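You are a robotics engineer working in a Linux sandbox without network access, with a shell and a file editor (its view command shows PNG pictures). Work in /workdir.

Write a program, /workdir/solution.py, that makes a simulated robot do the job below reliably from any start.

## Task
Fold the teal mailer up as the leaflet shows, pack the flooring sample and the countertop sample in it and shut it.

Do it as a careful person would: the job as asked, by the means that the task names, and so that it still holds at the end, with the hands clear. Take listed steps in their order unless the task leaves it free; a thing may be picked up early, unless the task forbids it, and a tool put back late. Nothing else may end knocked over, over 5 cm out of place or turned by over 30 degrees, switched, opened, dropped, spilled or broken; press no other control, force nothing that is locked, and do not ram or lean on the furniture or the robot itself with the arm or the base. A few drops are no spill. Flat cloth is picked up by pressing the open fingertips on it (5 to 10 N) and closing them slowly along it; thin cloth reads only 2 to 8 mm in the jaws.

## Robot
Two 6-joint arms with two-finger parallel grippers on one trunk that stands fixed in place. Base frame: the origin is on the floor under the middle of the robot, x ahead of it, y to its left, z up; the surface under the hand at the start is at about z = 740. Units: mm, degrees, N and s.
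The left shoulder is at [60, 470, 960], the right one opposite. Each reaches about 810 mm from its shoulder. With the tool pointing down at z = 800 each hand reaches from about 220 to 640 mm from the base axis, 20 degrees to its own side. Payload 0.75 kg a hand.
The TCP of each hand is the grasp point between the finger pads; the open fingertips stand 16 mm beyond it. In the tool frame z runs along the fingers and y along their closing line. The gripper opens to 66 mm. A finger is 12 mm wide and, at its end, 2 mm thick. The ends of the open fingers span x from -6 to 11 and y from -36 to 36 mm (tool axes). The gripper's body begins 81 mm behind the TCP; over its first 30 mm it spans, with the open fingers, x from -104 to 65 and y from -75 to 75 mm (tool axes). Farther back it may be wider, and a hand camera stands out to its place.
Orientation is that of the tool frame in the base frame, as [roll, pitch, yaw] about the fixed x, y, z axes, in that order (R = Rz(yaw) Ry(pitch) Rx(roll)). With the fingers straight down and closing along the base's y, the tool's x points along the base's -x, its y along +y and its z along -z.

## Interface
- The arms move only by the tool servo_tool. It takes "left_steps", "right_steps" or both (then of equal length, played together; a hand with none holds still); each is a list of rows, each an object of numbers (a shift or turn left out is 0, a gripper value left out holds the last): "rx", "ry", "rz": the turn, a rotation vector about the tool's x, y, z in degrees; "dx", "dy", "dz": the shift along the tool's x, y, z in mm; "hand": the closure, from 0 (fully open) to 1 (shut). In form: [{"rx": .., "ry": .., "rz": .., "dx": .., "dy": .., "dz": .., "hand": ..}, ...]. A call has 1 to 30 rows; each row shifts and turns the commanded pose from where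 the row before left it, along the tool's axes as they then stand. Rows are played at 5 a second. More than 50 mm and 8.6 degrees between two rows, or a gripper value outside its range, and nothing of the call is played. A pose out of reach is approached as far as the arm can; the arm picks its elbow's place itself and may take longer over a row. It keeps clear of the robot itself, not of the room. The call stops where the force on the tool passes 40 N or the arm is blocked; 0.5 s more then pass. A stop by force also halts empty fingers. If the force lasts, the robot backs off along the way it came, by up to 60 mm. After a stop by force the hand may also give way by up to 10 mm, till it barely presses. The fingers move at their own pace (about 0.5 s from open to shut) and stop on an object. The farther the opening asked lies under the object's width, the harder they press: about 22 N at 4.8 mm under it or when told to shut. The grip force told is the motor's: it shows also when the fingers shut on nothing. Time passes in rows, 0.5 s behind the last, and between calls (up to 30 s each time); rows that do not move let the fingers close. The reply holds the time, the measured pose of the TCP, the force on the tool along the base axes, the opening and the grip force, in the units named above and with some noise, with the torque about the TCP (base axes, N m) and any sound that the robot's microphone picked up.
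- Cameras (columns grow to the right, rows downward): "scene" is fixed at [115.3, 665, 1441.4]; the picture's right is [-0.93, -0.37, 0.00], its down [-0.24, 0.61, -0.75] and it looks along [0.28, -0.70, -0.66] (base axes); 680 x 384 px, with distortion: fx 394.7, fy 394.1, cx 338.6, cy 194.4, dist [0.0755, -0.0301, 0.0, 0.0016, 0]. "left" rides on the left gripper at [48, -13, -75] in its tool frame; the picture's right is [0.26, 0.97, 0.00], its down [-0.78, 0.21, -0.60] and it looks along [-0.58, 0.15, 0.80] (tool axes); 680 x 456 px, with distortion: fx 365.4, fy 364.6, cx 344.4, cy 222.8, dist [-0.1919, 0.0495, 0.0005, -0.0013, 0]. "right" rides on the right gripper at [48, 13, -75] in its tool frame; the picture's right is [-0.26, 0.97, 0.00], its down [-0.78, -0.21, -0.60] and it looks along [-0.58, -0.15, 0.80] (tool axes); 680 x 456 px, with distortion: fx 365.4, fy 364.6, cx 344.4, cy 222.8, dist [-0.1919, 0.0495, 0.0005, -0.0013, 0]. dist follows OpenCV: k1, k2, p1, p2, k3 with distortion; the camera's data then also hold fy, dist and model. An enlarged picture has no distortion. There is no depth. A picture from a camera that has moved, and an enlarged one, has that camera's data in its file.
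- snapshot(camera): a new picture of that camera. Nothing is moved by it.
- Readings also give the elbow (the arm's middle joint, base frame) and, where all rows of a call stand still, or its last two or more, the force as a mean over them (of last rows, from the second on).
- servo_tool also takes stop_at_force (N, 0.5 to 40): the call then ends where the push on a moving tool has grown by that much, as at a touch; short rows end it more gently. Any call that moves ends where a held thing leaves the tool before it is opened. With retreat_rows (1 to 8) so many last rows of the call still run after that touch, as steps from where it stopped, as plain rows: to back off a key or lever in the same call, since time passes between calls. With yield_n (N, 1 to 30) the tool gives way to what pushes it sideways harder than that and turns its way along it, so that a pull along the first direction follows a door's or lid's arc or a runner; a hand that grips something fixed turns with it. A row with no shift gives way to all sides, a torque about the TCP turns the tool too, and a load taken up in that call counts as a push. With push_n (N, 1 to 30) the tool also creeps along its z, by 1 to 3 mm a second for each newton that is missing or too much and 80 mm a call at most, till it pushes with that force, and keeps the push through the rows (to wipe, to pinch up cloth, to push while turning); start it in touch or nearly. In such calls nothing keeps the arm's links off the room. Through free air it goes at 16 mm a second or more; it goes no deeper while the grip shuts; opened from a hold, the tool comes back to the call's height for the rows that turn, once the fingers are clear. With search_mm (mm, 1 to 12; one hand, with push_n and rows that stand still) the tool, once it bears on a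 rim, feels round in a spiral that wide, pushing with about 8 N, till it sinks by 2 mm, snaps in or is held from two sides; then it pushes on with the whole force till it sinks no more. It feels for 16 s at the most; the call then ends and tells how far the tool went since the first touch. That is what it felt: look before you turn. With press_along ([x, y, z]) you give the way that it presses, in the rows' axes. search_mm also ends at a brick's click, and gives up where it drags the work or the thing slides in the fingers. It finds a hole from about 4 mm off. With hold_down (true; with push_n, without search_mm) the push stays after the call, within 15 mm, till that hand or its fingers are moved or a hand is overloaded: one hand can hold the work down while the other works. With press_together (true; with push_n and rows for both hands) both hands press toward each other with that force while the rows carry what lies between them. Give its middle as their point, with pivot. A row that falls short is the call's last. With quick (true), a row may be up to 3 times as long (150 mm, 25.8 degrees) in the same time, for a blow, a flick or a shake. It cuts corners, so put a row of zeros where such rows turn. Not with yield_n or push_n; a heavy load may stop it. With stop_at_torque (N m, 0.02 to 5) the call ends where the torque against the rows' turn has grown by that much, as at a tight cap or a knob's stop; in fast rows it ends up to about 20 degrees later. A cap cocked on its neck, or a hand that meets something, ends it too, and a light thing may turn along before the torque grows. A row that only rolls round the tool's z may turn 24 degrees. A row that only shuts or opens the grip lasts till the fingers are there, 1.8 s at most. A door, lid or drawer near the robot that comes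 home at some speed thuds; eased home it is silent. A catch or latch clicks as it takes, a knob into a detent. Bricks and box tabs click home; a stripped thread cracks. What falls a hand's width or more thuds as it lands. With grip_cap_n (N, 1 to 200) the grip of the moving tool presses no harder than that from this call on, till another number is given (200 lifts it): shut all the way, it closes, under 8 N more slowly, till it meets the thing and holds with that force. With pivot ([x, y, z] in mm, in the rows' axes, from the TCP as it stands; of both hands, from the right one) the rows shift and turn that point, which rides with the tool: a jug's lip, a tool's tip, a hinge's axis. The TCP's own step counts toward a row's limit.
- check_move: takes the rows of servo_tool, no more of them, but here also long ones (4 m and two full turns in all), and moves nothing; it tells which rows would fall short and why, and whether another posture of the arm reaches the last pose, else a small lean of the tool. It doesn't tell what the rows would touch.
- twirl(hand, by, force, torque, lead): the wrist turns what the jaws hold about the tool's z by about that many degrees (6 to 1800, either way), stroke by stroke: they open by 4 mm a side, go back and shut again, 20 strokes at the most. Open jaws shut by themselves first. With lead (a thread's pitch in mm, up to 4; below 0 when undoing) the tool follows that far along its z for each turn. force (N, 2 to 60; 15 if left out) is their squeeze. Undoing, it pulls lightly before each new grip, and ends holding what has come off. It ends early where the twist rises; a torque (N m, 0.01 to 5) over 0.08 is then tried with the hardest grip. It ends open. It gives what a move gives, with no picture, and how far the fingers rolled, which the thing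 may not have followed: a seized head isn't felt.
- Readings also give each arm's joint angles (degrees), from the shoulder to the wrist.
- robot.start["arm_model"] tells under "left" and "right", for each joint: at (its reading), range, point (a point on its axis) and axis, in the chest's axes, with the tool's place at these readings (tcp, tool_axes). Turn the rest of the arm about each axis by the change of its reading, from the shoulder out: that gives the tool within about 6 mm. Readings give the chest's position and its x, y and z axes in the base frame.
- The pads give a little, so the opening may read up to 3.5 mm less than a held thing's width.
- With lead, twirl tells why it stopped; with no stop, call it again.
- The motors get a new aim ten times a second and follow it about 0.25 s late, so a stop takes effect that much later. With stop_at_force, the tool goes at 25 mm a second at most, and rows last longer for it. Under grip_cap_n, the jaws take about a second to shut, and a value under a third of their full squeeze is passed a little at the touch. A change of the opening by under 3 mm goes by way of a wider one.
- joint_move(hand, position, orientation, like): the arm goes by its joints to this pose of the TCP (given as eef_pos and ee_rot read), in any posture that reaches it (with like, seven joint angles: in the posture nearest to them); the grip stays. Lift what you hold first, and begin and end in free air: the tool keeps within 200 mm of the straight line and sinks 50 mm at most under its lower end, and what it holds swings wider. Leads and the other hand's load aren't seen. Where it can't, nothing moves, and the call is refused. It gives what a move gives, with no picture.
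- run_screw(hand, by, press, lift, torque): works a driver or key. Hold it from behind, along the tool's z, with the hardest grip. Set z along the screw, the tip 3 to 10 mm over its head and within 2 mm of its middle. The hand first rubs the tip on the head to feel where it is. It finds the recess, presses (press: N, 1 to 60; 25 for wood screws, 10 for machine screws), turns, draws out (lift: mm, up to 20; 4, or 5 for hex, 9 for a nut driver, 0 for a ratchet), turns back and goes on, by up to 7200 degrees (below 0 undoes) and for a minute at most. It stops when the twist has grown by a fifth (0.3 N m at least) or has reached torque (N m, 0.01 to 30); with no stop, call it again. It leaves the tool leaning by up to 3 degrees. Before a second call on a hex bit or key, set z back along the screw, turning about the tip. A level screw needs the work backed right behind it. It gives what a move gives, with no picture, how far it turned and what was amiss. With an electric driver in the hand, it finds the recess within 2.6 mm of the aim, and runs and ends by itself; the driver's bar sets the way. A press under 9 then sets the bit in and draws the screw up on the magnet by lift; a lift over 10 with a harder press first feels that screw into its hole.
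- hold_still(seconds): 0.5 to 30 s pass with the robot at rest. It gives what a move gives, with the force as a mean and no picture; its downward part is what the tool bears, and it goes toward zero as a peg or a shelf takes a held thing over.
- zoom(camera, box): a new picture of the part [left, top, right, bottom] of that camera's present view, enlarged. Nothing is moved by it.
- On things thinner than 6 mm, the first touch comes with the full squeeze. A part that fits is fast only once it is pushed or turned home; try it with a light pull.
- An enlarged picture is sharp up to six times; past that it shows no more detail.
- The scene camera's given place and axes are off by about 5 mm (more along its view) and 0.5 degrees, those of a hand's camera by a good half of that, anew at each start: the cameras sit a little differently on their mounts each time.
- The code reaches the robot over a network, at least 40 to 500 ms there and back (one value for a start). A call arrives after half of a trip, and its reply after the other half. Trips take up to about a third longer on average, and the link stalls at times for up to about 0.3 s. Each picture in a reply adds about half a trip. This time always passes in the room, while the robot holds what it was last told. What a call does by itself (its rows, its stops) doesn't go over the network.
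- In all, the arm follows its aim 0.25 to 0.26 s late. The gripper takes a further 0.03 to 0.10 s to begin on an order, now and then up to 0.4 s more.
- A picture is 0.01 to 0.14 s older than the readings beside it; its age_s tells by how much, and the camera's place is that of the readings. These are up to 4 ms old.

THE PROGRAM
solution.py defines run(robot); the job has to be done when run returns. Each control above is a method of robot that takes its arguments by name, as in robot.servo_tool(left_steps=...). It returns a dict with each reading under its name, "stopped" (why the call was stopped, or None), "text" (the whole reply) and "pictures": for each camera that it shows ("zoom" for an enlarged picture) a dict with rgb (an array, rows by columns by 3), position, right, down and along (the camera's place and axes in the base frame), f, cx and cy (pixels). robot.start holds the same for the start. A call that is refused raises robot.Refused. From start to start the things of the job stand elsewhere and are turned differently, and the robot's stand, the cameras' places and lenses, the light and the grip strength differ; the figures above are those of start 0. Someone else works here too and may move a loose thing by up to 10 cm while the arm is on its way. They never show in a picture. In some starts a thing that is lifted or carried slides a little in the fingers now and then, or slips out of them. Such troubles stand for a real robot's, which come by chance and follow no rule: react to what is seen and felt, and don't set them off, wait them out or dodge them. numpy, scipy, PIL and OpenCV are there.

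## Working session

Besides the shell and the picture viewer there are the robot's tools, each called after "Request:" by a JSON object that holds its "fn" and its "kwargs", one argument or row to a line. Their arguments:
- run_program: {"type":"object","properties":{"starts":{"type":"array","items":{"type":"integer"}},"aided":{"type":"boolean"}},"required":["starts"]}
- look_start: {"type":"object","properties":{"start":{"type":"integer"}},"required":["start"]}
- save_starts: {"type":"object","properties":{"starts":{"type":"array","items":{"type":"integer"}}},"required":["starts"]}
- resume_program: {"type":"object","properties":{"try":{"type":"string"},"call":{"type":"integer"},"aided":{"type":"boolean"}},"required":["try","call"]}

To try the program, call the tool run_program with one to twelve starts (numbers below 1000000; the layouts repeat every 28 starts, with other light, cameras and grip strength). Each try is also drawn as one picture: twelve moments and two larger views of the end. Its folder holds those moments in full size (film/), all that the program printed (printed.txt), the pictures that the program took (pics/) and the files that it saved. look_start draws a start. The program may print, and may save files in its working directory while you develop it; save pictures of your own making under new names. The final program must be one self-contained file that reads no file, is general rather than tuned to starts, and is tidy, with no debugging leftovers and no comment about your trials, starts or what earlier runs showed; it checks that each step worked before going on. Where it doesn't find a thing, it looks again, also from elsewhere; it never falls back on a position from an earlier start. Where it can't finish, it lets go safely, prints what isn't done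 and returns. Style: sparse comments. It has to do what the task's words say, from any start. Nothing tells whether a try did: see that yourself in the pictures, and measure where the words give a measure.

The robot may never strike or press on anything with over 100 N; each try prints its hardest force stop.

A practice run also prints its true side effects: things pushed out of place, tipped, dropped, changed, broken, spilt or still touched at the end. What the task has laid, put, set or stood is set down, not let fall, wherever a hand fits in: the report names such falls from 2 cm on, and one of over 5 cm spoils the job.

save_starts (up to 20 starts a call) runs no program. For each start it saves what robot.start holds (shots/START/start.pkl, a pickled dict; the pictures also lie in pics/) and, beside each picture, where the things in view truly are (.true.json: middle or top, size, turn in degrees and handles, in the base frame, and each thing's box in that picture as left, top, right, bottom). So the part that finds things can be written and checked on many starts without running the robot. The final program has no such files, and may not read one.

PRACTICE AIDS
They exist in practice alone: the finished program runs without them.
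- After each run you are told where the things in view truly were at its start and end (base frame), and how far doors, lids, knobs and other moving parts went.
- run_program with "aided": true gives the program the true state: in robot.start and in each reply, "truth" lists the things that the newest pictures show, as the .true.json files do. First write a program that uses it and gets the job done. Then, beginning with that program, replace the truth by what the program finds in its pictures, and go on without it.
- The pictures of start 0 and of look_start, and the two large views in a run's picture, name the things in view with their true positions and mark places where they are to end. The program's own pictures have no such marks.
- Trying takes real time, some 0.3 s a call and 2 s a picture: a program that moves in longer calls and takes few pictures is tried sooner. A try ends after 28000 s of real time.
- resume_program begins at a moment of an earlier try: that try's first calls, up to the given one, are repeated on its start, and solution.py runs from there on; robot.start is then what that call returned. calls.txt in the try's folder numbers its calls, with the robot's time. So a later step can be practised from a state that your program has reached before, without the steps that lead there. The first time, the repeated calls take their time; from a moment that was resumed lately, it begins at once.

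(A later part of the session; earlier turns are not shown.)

```bash
cd /workdir; ls; ls dev src; wc -l src/*
```

```text
dev
pics
runs
shots
solution.py
src
start0
dev:
CAL.pkl
D4.pkl
D77.pkl
SV.pkl
a1.py
a2.py
a3.py
a4.py
a5.py
a6.py
a7.py
a8.py
a9.py
b1.py
b2.py
b3.py
base.py
blank.png
c1.py
c2.py
c3.py
c4.py
c5.py
dry.py
dry2.py
dry3.py
e1.py
e10.py
e11.py
e12.py
e13.py
e2.py
e3.py
e4.py
e5.py
e5b.py
e6.py
e7.py
e8.py
e9.py
ed.py
geo.py
h1.py
h2.py
k1.py
k2.py
k3.py
k4.py
lg.py
lib0.py
lib1.py
lib2.py
lp.py
mk.py
mont.py
ov.py
ov0.png
ov1.png
over.py
p1.py
pv.py
q.py
s1.py
s2.py
s3.py
s4.py
s5.py
s6.py
s9.py
sol_081.py
src_081
src_082
src_083
t.png
t1.png
t1.py
v1.py
v10.py
v11.py
v2.py
v3.py
v4.py
v5.py
v6.py
v7.py
v8.py
v9.py
vp.py
w1.py
w2.py
w3.py
x1.py
x_drop.py
x_force.py

src:
a_arms.py
b_vision.py
c_sight.py
d_job.py
  366 src/a_arms.py
  265 src/b_vision.py
  202 src/c_sight.py
  861 src/d_job.py
 1694 total
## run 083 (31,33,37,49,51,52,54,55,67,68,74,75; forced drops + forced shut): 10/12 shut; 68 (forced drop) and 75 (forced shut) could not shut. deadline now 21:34
```

```bash
cd /workdir; cat src/a_arms.py src/b_vision.py
```

```text
"""Folds the teal mailer, packs the two samples in it and shuts it.

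Units are mm, degrees and N. Points on the mailer are (u, v, z) from the middle of its floor:
u to the right, v toward the lid, z up from the table. A side is +1 (right) or -1 (left).
"""
from collections import namedtuple
from contextlib import suppress

import cv2
import numpy as np
from scipy.spatial.transform import Rotation

TABLE = 740.0
PLATE_EDGE, PLATE_TOP = 180.0, 833.0
UP = np.array([0.0, 0.0, 1.0])
FREE = np.zeros(3)
RIGHT, LEFT = 1, -1
NAME = {RIGHT: 'right', LEFT: 'left'}


class Failed(Exception):
    """A step did not work out."""


# ---------------------------------------------------------------- geometry

def unit(v):
    v = np.asarray(v, float)
    return v / np.linalg.norm(v)


def cs(degrees):
    return np.cos(np.radians(degrees)), np.sin(np.radians(degrees))


def turn(vector):
    """The rotation matrix of a rotation vector in degrees."""
    return cv2.Rodrigues(np.radians(np.asarray(vector, float)))[0]


def rot(axis, degrees):
    return turn(unit(axis) * degrees)


def frame(z, x):
    z = unit(z)
    x = unit(x - z * np.dot(x, z))
    return np.c_[x, np.cross(z, x), z]


def wrap(degrees, period=360):
    return (degrees + period / 2) % period - period / 2


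# ---------------------------------------------------------------- arms

UPPER_ARM, FOREARM, HAND_LENGTH = np.array([59.55, 0, 300]), 300.0, 199.8
FLANGE = np.array([[0.0, 0, 1], [0, 1, 0], [-1, 0, 0]])
TIP = np.array([5.5, 0, 16])
OPENING = 66.0
# The joints' give under a load (degrees per N m), their sag and their friction (degrees).
GIVE = np.array([.2, .2, .16, .8, .42, 1])
SAG = np.array([0, .16, .13, 0, 0, 0])
FRICTION = np.array([.2, .42, .2, .22, .3, .25])

# A waypoint of the fingertips; what is left as None stays as it was.
Way = namedtuple('Way', 'point axes gap force', defaults=(None, None, None))
Row = namedtuple('Row', 'point axes gap')


def shoulder(side):
    return np.array([60, -470 * side, 960.0])


def links(side, q):
    """The elbow, the wrist and the tool's axes at joint angles q."""
    axes = turn((0, 0, side * q[0])) @ turn((0, q[1], 0))
    elbow = shoulder(side) + axes @ UPPER_ARM
    axes = axes @ turn((0, q[2] - 90, 0))
    wrist = elbow + axes[:, 0] * FOREARM
    return elbow, wrist, axes @ turn((side * q[3], 0, 0)) @ turn((0, q[4], 0)) @ turn((side * q[5], 0, 0)) @ FLANGE


def forward(side, q):
    _, wrist, axes = links(side, q)
    return wrist + axes[:, 2] * HAND_LENGTH, axes


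def inverse(side, point, axes, near):
    w = point - axes[:, 2] * HAND_LENGTH - shoulder(side)
    upper, crank = np.linalg.norm(UPPER_ARM), np.arctan2(UPPER_ARM[0], UPPER_ARM[2])
    bend = np.arccos(np.clip((w @ w - upper ** 2 - FOREARM ** 2) / (2 * upper * FOREARM), -1, 1))
    lean = np.arctan2(np.hypot(*w[:2]), w[2]) - np.arctan2(FOREARM * np.sin(bend), upper + FOREARM * np.cos(bend))
    waist, q2, q3 = np.degrees([np.arctan2(w[1], w[0]), lean - crank, bend + crank])
    m = (turn((0, 0, waist)) @ turn((0, q2 + q3 - 90, 0))).T @ axes @ FLANGE.T
    q4, q5, q6 = np.degrees([np.arctan2(m[1, 0], -m[2, 0]), np.arccos(np.clip(m[0, 0], -1, 1)),
                             np.arctan2(m[0, 1], m[0, 2])])
    postures = [near + wrap(np.array([side * waist, q2, q3, side * (q4 + flip), sign * q5, side * (q6 + flip)]) - near)
                for sign, flip in ((1, 0), (-1, 180))]
    return min(postures, key=lambda q: np.abs(q - near).sum())


def base_shift(side, offsets, error):
    """How far an arm's base is off, given its joints' offsets and its tool's error over the middle of the table."""
    q = np.array([54, 45, 75, 0, 60, 54.0])
    return error + forward(side, q)[0] - forward(side, q + offsets)[0]


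def gravity(q):
    """The torque of the arm's weight on each joint, in N m."""
    (c2, s2), (c3, s3), (c5, s5) = cs(q[1]), cs(q[1] + q[2] - 90), cs(q[4])
    at_elbow = 1.325 * FOREARM * c3 + 71 * (c3 * c5 - s3 * s5 * cs(q[3])[0])
    return .00981 * np.array([0, 2.18 * (UPPER_ARM[0] * c2 + UPPER_ARM[2] * s2) + at_elbow, at_elbow, 0, 0, 0])


class Arm:
    """One arm: where its fingertips are, and the commands that bring its soft joints to an aim."""

    def __init__(self, side, reply):
        self.side, self.name = side, NAME[side]
        self.tip = TIP
        self.offsets, self.shift = np.zeros(6), np.zeros(3)
        self.read(reply)
        self.opening = min(self.gap, OPENING)
        self.aim = self.q.copy()
        self.slack, self.bias, self.load = np.zeros((3, 6))
        self.command = self.row()

    def read(self, reply):
        axes = Rotation.from_euler('xyz', reply[self.name + '_ee_rot'], degrees=True).as_matrix()
        angles = np.delete(reply[self.name + '_joint angles'], 2)
        self.q = inverse(self.side, np.array(reply[self.name + '_eef_pos']), axes, angles)
        self.gap = reply[self.name + '_finger_gap']

    def pose(self, q):
        point, axes = forward(self.side, q + self.offsets)
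        return point + self.shift + axes @ self.tip, axes

    @property
    def point(self):
        return self.pose(self.q)[0]

    @property
    def goal(self):
        return self.pose(self.aim)[0]

    @property
    def axes(self):
        return self.pose(self.aim)[1]

    def joints(self, point, axes, near):
        return inverse(self.side, point - self.shift - axes @ self.tip, axes, near + self.offsets) - self.offsets

    def stay(self):
        """Takes the place that the fingertips have got to as their aim."""
        self.aim = self.joints(self.point, self.axes, self.aim)
        return self.point

    def row(self):
        weight = gravity(self.aim)
        lead = self.slack * (FRICTION + .1 * np.abs(weight)) - SAG * weight + self.load + self.bias
        return Row(*forward(self.side, self.aim + lead), self.opening)

    def torques(self, q, force):
        point = self.pose(q)[0]
        return np.array([(self.pose(q + .01 * d)[0] - point) @ force for d in np.eye(6)]) / np.radians(10)

    def path(self, end, end_axes, step, swing_step):
        """Joint angles along a straight line; the wrist rolls the long way round where its range asks for it."""
        start, axes = self.pose(self.aim)
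        swing = Rotation.align_vectors(end_axes[:, 2], axes[:, 2])[0].as_rotvec(degrees=True)
        short = Rotation.from_matrix((turn(swing) @ axes).T @ end_axes).as_rotvec(degrees=True)[2]
        paths = []
        for twist in (short, short - 360 * np.sign(short)):
            count = np.ceil(max(1, np.linalg.norm(end - start) / step, np.linalg.norm([*swing, twist]) / swing_step))
            path = [self.aim]
            for t in np.arange(1, count + 1) / count:
                between = turn(swing * t) @ axes @ turn((0, 0, twist * t))
                path.append(self.joints(start + (end - start) * t, between, path[-1]))
            paths.append(np.array(path[1:]))
            if np.abs(paths[-1]).max() < 174:
                break
        return min(paths, key=lambda path: np.abs(path).max())

    def rows(self, ways, step, swing_step):
        rows = []
        for way in (Way(*w) for w in ways):
            path = self.path(np.asarray(way.point, float), self.axes if way.axes is None else way.axes, step, swing_step)
            gaps = np.linspace(self.opening, self.opening if way.gap is None else way.gap, len(path) + 1)[1:]
            for q, gap in zip(path, gaps):
                load = self.load if way.force is None else GIVE * self.torques(q, way.force)
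                growth = (load - self.load) * ((load - self.load) * load > 0)
                self.slack = np.clip(self.slack + (q - self.aim + growth) / .12, -1, 1)
                self.bias = self.bias * np.exp(-np.abs(q - self.aim).max() / 8)
                self.aim, self.load, self.opening = q, load, gap
                rows.append(self.row())
        return rows

    def spheres(self):
        """Spheres (x, y, z, radius) that cover the arm, to mask it in pictures."""
        elbow, wrist, axes = links(self.side, self.q + self.offsets)
        arm = [(*p, 48) for p in np.r_[np.linspace(shoulder(self.side), elbow, 8), np.linspace(elbow, wrist, 8)]]
        hand = [(0, 0, z, 45) for z in (-170, -130)] + [(-75, 0, -120, 38), (55, 0, -82, 26)]
        hand += [(0, y, -90, 28) for y in range(-60, 61, 30)]
        hand += [(5.5 - .06 * s, k * (self.gap / 2 + 1 + .25 * s), 16 - s, 7 + .3 * s)
                 for s in (0, 5, 11, 18, 26, 36, 48, 62) for k in (1, -1)]
        hand = np.array(hand)
        return np.r_[arm, np.c_[wrist + (hand[:, :3] + UP * HAND_LENGTH) @ axes.T, hand[:, 3]]] + [*self.shift, 0]


class Arms:
    """Plays waypoints on both arms. Indexed by side."""

    def __init__(self, robot):
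        self.robot = robot
        self.reply = robot.start
        self.arm = {side: Arm(side, robot.start) for side in NAME}
        self.heard = ''

    def __getitem__(self, side):
        return self.arm[side]

    def take(self, reply):
        self.reply = reply
        self.heard += reply.get('heard') or ''
        for arm in self.arm.values():
            arm.read(reply)

    def sync(self):
        """Sets both commanded poses anew, as any stop resets them."""
        for _ in range(3):
            stops = []
            for arm in self.arm.values():
                angles = Rotation.from_matrix(arm.command.axes).as_euler('xyz', degrees=True)
                with suppress(self.robot.Refused):
                    self.take(self.robot.joint_move(hand=arm.name, position=arm.command.point.tolist(),
                                                    orientation=angles.tolist(), like=self.reply[arm.name + '_joint angles']))
                    stops.append(self.reply['stopped'])
            if not any(stops):
                break

    def steps(self, side, rows):
        steps, last = [], self[side].command
        for row in rows:
            shift = last.axes.T @ (row.point - last.point)
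            spin = Rotation.from_matrix(last.axes.T @ row.axes).as_rotvec(degrees=True)
            steps.append(dict(zip(('dx', 'dy', 'dz', 'rx', 'ry', 'rz'), map(float, (*shift, *spin))),
                              hand=float(np.clip(1 - row.gap / OPENING, 0, 1))))
            last = row
        return steps

    def within_limits(self, side, rows):
        out = [self[side].command]
        for row in rows:
            last = out[-1]
            spin = Rotation.from_matrix(last.axes.T @ row.axes).as_rotvec(degrees=True)
            count = int(max(np.linalg.norm(row.point - last.point) / 49, np.linalg.norm(spin) / 8.5)) + 1
            out += [Row(last.point + (row.point - last.point) * t, last.axes @ turn(spin * t), row.gap)
                    for t in np.arange(1, count + 1) / count]
        return out[1:]

    def play(self, rows, rest=0, **options):
        rows = {side: self.within_limits(side, r) for side, r in rows.items()}
        count = max(map(len, rows.values())) + rest
        rows = {side: r + r[-1:] * (count - len(r)) for side, r in rows.items()}
        done = 0
        while done < count:
            steps = {NAME[side] + '_steps': self.steps(side, r[done:done + 30]) for side, r in rows.items()}
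            try:
                self.take(self.robot.servo_tool(**steps, **options))
            except self.robot.Refused as refusal:
                self.halt(str(refusal))
            stop = self.reply['stopped']
            if stop and 'held thing' not in stop:
                self.halt(stop)
            done = done + int(stop.split()[3]) if stop else min(done + 30, count)
            for side, r in rows.items():
                self[side].command = r[done - 1]
            if stop:
                self.sync()
            if 'out of reach' in self.reply['text']:
                self.halt('out of reach')

    def halt(self, why):
        for arm in self.arm.values():
            arm.aim, arm.opening = arm.q.copy(), arm.command.gap
            arm.slack, arm.bias, arm.load = np.zeros((3, 6))
            arm.command = arm.row()
        self.sync()
        raise Failed('an arm was stopped: ' + why)

    def together(self, ways, step=30, swing=5.5, rest=0, **options):
        self.play({side: self[side].rows(w, step, swing) for side, w in ways.items()}, rest, **options)

    def go(self, side, *ways, **options):
        self.together({side: ways}, **options)

    def settle(self, side, tries=3, tolerance=.8):
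        """Takes up what the joints' friction has left of the way to the aim."""
        arm = self[side]
        for _ in range(tries):
            if np.linalg.norm(arm.point - arm.goal) <= tolerance:
                break
            error = arm.aim - arm.q
            off = np.abs(error) > .06
            arm.bias = arm.bias + error * off * np.where(arm.slack * np.sign(error) > .6, 1, .5)
            arm.slack = np.where(off, np.sign(error), arm.slack)
            self.play({side: [arm.row()]})

    def calm(self, side):
        """Centres the command in the friction band, so that a resting arm does not creep."""
        self[side].slack = np.zeros(6)
        self.play({side: [self[side].row()]})

    def grip(self, side, gap=0, rest=3):
        self[side].opening = gap
        self.play({side: [self[side].row()]}, rest, grip_cap_n=200)

    def pinch(self, side):
        self.grip(side)
        if self[side].gap < .8:
            raise Failed('the fingers missed the card')

    def press(self, side, force):
        self.go(side, (self[side].stay(), None, None, -force * UP))
        self.calm(side)

    def land(self, sides, force, step=2.5):
        """Lowers the fingertips till they sink no more, and presses them down."""
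        start = {side: self[side].goal for side in sides}
        sinking = list(sides)
        for k in range(1, 14):
            height = {side: self[side].point[2] for side in sinking}
            self.together({side: [(start[side] - UP * k * step,)] for side in sinking})
            sinking = [side for side in sinking if k == 1 or height[side] - self[side].point[2] > .45 * step]
            if not sinking:
                break
        self.together({side: [(self[side].stay(), None, None, -force * UP)] for side in sides})

    def skim(self, side, end, height=1.4):
        """Moves a fingertip along just over the table, where it would stick if it touched."""
        arm, extra = self[side], 0
        spots = list(np.linspace(arm.goal, end, 7))
        for _ in range(20):
            self.go(side, (np.r_[spots[0][:2], TABLE + height + extra], None, None, FREE))
            missing = TABLE + height - arm.point[2]
            extra += .7 * missing
            if extra < -8:
                raise Failed('the finger got on top of the card')
            if abs(missing) < .9:
                spots.pop(0)
            if not spots:
                break

    def release(self, side, gap=30, back=70):
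        """Opens the fingers and draws them back."""
        arm = self[side]
        point = arm.goal
        self.go(side, (point, None, None, FREE), (point, None, gap), (point,), (point,), (point - arm.axes[:, 2] * back,))

    def lift(self, *sides, height=90):
        self.together({side: [(self[side].goal + 3 * UP, None, None, FREE), (np.r_[self[side].goal[:2], TABLE + height],)]
                       for side in sides})

    def wait(self, seconds):
        self.take(self.robot.hold_still(seconds=seconds))


# ---------------------------------------------------------------- shapes

def mirrored(points):
    return [(-u, v) for u, v in points]


def symmetric(points):
    return points + mirrored(points)[::-1]


def blank():
    """The die-cut: for each panel its parent, a point on its crease, the way out from that, and its outline."""
    panels = {
        'floor': (None, None, None, symmetric([(93.3, -56.6), (93.3, 56.6)])),
        'front': ('floor', (0, -56.6), (0, -1), symmetric([(90, -121.6), (90, -56.6)])),
        'back': ('floor', (0, 56.6), (0, 1), symmetric([(90, 56.6), (90, 121.8)])),
        'lid': ('back', (0, 121.8), (0, 1), symmetric([(81.8, 121.8), (81.8, 231)])),
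        'tuck': ('lid', (0, 231), (0, 1), symmetric([(77, 231), (77, 270), (70.3, 283), (56, 290)])),
    }
    for side in NAME:
        for name, parent, crease, outline in (
            ('front ear', 'front', 90, [(90, -119), (114.5, -118.8), (140.2, -103.5), (140.2, -61), (90, -61)]),
            ('back ear', 'back', 90, [(90, 61), (140.2, 61), (140.2, 103.5), (114.5, 118.5), (90, 118.5)]),
            ('outer', 'floor', 93.3, [(93.3, -58), (158.3, -58), (158.3, 58), (93.3, 58)]),
            ('rim', ('outer', side), 158.3, [(158.3, -53.8), (165, -53.8), (165, 53.8), (158.3, 53.8)]),
            ('inner', ('rim', side), 165, [(165, -53.8), (226, -51.2), (226, 51.2), (165, 53.8)]),
            ('wing', 'lid', 81.8, [(81.8, 125), (100, 129), (122.5, 149.5), (136.5, 169), (136.5, 204), (81.8, 225)]),
        ):
            panels[name, side] = parent, (side * crease, 0), (side, 0), outline if side > 0 else mirrored(outline)[::-1]
    return panels


def placed(axes, point):
    return np.r_[np.c_[axes, point], [[0, 0, 0, 1]]]


class Shape:
    """Flat faces with points along their edges. A state begins with x, y, z, two tilts and the yaw."""

    def __init__(self, outlines, half_thickness):
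        self.outlines = [np.c_[outline, np.zeros(len(outline)), np.ones(len(outline))] for outline in outlines]
        self.half = half_thickness
        points = []
        for face, outline in enumerate(self.outlines):
            for a, b in zip(outline, np.roll(outline, -1, 0)):
                count = int(np.linalg.norm(b - a) / 6)
                points += [(face, a + (b - a) * (k + .5) / count, [*unit(b - a)]) for k in range(count)]
        self.face, self.points, self.tangents = map(np.array, zip(*points))

    @staticmethod
    def base(state):
        return placed(turn((0, 0, state[5])) @ turn((*state[3:5], 0)), state[:3])

    def edges(self, state, eye):
        """The edge points on the side that faces the eye, their tangents and the faces' normals toward the eye."""
        frames = self.frames(state)[self.face, :3]
        points = np.einsum('nij,nj->ni', frames, self.points)
        facing = np.sign(((eye - points) * frames[..., 2]).sum(1))[:, None]
        tangents = np.einsum('nij,nj->ni', frames, self.tangents) * facing
        return points + frames[..., 2] * facing * self.half, tangents

    def covers(self, state, eye, points):
        """Whether the rays from the eye through the points meet the shape."""
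        covered = np.zeros(points.shape[:-1], bool)
        for face, outline in zip(self.frames(state), self.outlines):
            origin, rays = (eye - face[:3, 3]) @ face[:3, :3], (points - eye) @ face[:3, :3]
            reach = (np.sign(origin[2]) * self.half - origin[2]) / (rays[..., 2] + 1e-9)
            sides = np.roll(outline, -1, 0) - outline
            inward = np.c_[-sides[:, 1], sides[:, 0]]
            spots = origin[:2] + rays[..., :2] * reach[..., None]
            covered |= (reach > 0) & (spots @ inward.T >= (outline[:, :2] * inward).sum(1)).all(-1)
        return covered

    def silhouette(self, state, eye):
        """The edge points on the outline as seen from the eye: their numbers, places and outward directions."""
        points, tangents = self.edges(state, eye)
        outward = np.cross(tangents, eye - points)
        outward /= np.linalg.norm(outward, axis=1)[:, None]
        covered = self.covers(state, eye, points[:, None] + outward[:, None] * np.array([2, 3.5, 6, -3])[:, None])
        index = np.nonzero(~covered[:, :3].any(1) & covered[:, 3])[0]
        return index, points[index], outward[index]


class Mailer(Shape):
    """The state goes on with the angle of each crease."""
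    colour, blur = 'teal', 1.6

    def __init__(self):
        self.panels = blank()
        self.index = {name: 5 + k for k, name in enumerate(self.panels) if k}
        super().__init__([panel[3] for panel in self.panels.values()], 1.5)

    def frames(self, state):
        frames = {'floor': self.base(state) @ placed(np.eye(3), 1.5 * UP)}
        for name, (parent, crease, out, _) in list(self.panels.items())[1:]:
            fold = turn(np.array([out[1], -out[0], 0]) * state[self.index[name]])
            crease = np.array([*crease, 0])
            frames[name] = frames[parent] @ placed(fold, crease - fold @ crease)
        return np.array(list(frames.values()))


class Block(Shape):
    """A sample, known by the ends of its top face; its label may cover the edge between them."""
    colour, blur = 'warm', 3

    def __init__(self, name, length, width, height):
        self.name, self.length, self.width, self.height = name, length, width, height
        super().__init__([symmetric([(length / 2, -width / 2), (length / 2, width / 2)])], 0)
        ends = np.abs(self.points[:, 0]) > 22
        self.face, self.points, self.tangents = self.face[ends], self.points[ends], self.tangents[ends]

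    def frames(self, state):
        return (self.base(state) @ placed(np.eye(3), self.height * UP))[None]


MAILER = Mailer()
SAMPLES = {RIGHT: Block('flooring sample', 100, 48, 16), LEFT: Block('countertop sample', 85, 52, 17)}


# ---------------------------------------------------------------- pictures

class View:
    """A picture with its camera's pose, its colour maps and a mask of what the robot leaves clear."""

    def __init__(self, picture, arms, side, calibration):
        self.side = side
        u, _, vt = np.linalg.svd(np.c_[picture['right'], picture['down'], picture['along']])
        self.read_pose = placed(u @ vt, picture['position'])
        self.q = arms[side].q.copy() if side else None
        self.focal = np.array([picture['f'], picture.get('fy', picture['f'])])
        self.centre = np.array([picture['cx'], picture['cy']])
        self.dist = picture.get('dist', np.zeros(5))
        self.pose = self.corrected(calibration)
        red, green, blue = cv2.GaussianBlur(picture['rgb'].astype(np.float32), (0, 0), .8).transpose(2, 0, 1)
        self.maps = {'teal': np.clip((np.log((green + 6) / (red + 6)) - .22) / .36, 0, 1),
                     'warm': 8 * np.log((np.maximum(red, green) + 80) / (blue + 80))}
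        self.clear = np.ones(red.shape, np.float32)
        spheres = np.r_[arms[LEFT].spheres(), arms[RIGHT].spheres()]
        pixels, scale = self.project(spheres[:, :3])
        for pixel, radius, k in zip(pixels, spheres[:, 3], scale):
            if 0 < k < self.focal[0] / (radius + 20):
                cv2.circle(self.clear, tuple(np.round(pixel).astype(int)), int(1.1 * k * radius + 2), 0, -1)

    def corrected(self, calibration):
        """The camera's true pose, given the errors of its mount and then those of its arm's joints."""
        mount = placed(turn(calibration[3:6]), calibration[:3])
        if not self.side:
            return self.read_pose @ mount
        read, true = (placed(*forward(self.side, q)[::-1]) for q in (self.q, self.q + calibration[6:12]))
        true[:3, 3] += base_shift(self.side, calibration[6:12], calibration[12:])
        return true @ np.linalg.inv(read) @ self.read_pose @ mount

    @property
    def eye(self):
        return self.pose[:3, 3]

    def project(self, points, pose=None):
        """The pixels of points, and the pixels per mm there (0 for points far outside the view)."""
        pose = self.pose if pose is None else pose
        local = (points - pose[:3, 3]) @ pose[:3, :3]
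        depth = np.maximum(local[..., 2], 1)
        x, y = np.clip(local[..., 0] / depth, -1.7, 1.7), np.clip(local[..., 1] / depth, -1.7, 1.7)
        k1, k2, p1, p2, _ = self.dist
        r2 = x * x + y * y
        gain = 1 + k1 * r2 + k2 * r2 * r2
        x, y = x * gain + 2 * p1 * x * y + p2 * (r2 + 2 * x * x), y * gain + p1 * (r2 + 2 * y * y) + 2 * p2 * x * y
        return np.stack([x, y], -1) * self.focal + self.centre, self.focal[0] / depth * (r2 < 2.8) * (depth > 1)

    @staticmethod
    def sample(image, pixels):
        pixels = pixels.astype(np.float32)
        return cv2.remap(image, pixels[..., 0], pixels[..., 1], cv2.INTER_LINEAR)

    def contrast(self, colour, inside, outside):
        """How much more of the colour there is at the inner points than at the outer ones, where both are clear."""
        pixels = self.project(inside)[0], self.project(outside)[0]
        clear = (self.sample(self.clear, pixels[0]) * self.sample(self.clear, pixels[1])) > .99
        rise = (PLATE_TOP - outside[..., 2]) / (self.eye[2] - outside[..., 2])
        clear &= (rise < 0) | (outside[..., 0] + rise * (self.eye[0] - outside[..., 0]) > PLATE_EDGE)
        return (self.sample(self.maps[colour], pixels[0]) - self.sample(self.maps[colour], pixels[1])) * clear, clear

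    def overlap(self, shape, state):
        """The area of the shape's picture that has its colour, less the area that has not, in square mm."""
        pixels, scale = self.project(shape.edges(state, self.eye)[0])
        mask = np.zeros(self.clear.shape, np.uint8)
        for face in range(len(shape.outlines)):
            cv2.fillPoly(mask, [np.round(8 * pixels[shape.face == face]).astype(np.int32)], 1, shift=3)
        return (mask * self.clear * (2 * self.maps[shape.colour] - 1)).sum() / max(scale.mean(), .3) ** 2

    def match(self, shape, state, radius):
        """Looks across the outline for the colour's edge, up to radius away."""
        index, points, outward = shape.silhouette(state, self.eye)
        if not len(index):
            return Match(self, index, np.zeros((0, 2)), np.zeros((0, 2)), 0)
        offsets = np.linspace(-radius, radius, 33)
        width = np.maximum(radius / 6, shape.blur / np.maximum(self.project(points)[1], .1))[:, None, None]
        line = points[:, None] + outward[:, None] * offsets[:, None]
        contrast, clear = self.contrast(shape.colour, line - outward[:, None] * width, line + outward[:, None] * width)
        best = (contrast * (1 - .4 * (offsets / radius) ** 2)).argmax(1)
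        rows = np.arange(len(index))
        seen = clear[:, 8:25].all(1)
        found = seen & (contrast[rows, best] > .35) & (best % 32 > 0)
        points, outward = line[rows, best][found], outward[found]
        pixels = self.project(points)[0]
        along = self.project(points + shape.edges(state, self.eye)[1][index[found]])[0] - pixels
        normals = along[:, ::-1] * [1, -1]
        normals /= ((self.project(points + outward)[0] - pixels) * normals).sum(1)[:, None]
        return Match(self, index[found], pixels, normals, seen.sum())


class Match(namedtuple('Match', 'view index pixels normals tried')):
    """Edge points of a shape found in a view."""

    def misses(self, shape, state, pose=None):
        points = shape.edges(state, self.view.eye)[0][self.index]
        return ((self.view.project(points, pose)[0] - self.pixels) * self.normals).sum(1)


def solve(misses, start, prior, spread, scale, rounds=2):
    """Robust least squares with a Gaussian prior."""
    x, free = start.copy(), np.nonzero(spread)[0]
    for _ in range(rounds):
        miss = misses(x)
        slopes = np.array([misses(x + .02 * np.eye(len(x))[k]) - miss for k in free]).T / .02
        weights = .15 / (scale ** 2 + miss ** 2)
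        information = slopes.T * weights @ slopes + np.diag(spread[free] ** -2.0)
        x[free] -= np.linalg.solve(information, slopes.T @ (weights * miss) + (x - prior)[free] / spread[free] ** 2)
    return x


Fit = namedtuple('Fit', 'state hits share matches')


def track(shape, views, prior, spread, radii=(14, 9, 6, 4, 3)):
    """Fits the shape's outline to the colour edges near it."""
    state = prior
    for radius in radii:
        matches = [view.match(shape, state, radius) for view in views]
        state = solve(lambda x: np.concatenate([m.misses(shape, x) for m in matches]), state, prior, spread, max(1, radius / 3))
    hits = sum((np.abs(m.misses(shape, state)) < 2.5).sum() for m in matches)
    return Fit(state, hits, hits / max(1, sum(m.tried for m in matches)), matches)


def search(shape, views, state, shifts, turns, margin):
    """The state, among those shifted and turned on the table, whose outline has the colour inside and not outside."""
    best = -np.inf, state
    for angle in turns:
        turned = state + np.eye(len(state))[5] * angle
        scores = np.zeros(len(shifts))
        for view in views:
            _, points, outward = shape.silhouette(turned, view.eye)
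            keep = slice(None, None, 1 + len(points) // 90)
            points, outward = points[keep] + shifts[:, None], outward[keep] * margin
            contrast, clear = view.contrast(shape.colour, points - outward, points + outward)
            scores += (np.minimum(contrast, 1) - .3 * clear).mean(1)
        if scores.max() > best[0]:
            best = scores.max(), turned + np.r_[shifts[scores.argmax()], np.zeros(len(state) - 3)]
    return best[1]


def grid(reach_x, reach_y, step):
    x, y = np.meshgrid(np.arange(-reach_x, reach_x + 1, step), np.arange(-reach_y, reach_y + 1, step))
    return np.c_[x.ravel(), y.ravel(), np.zeros(x.size)]
```

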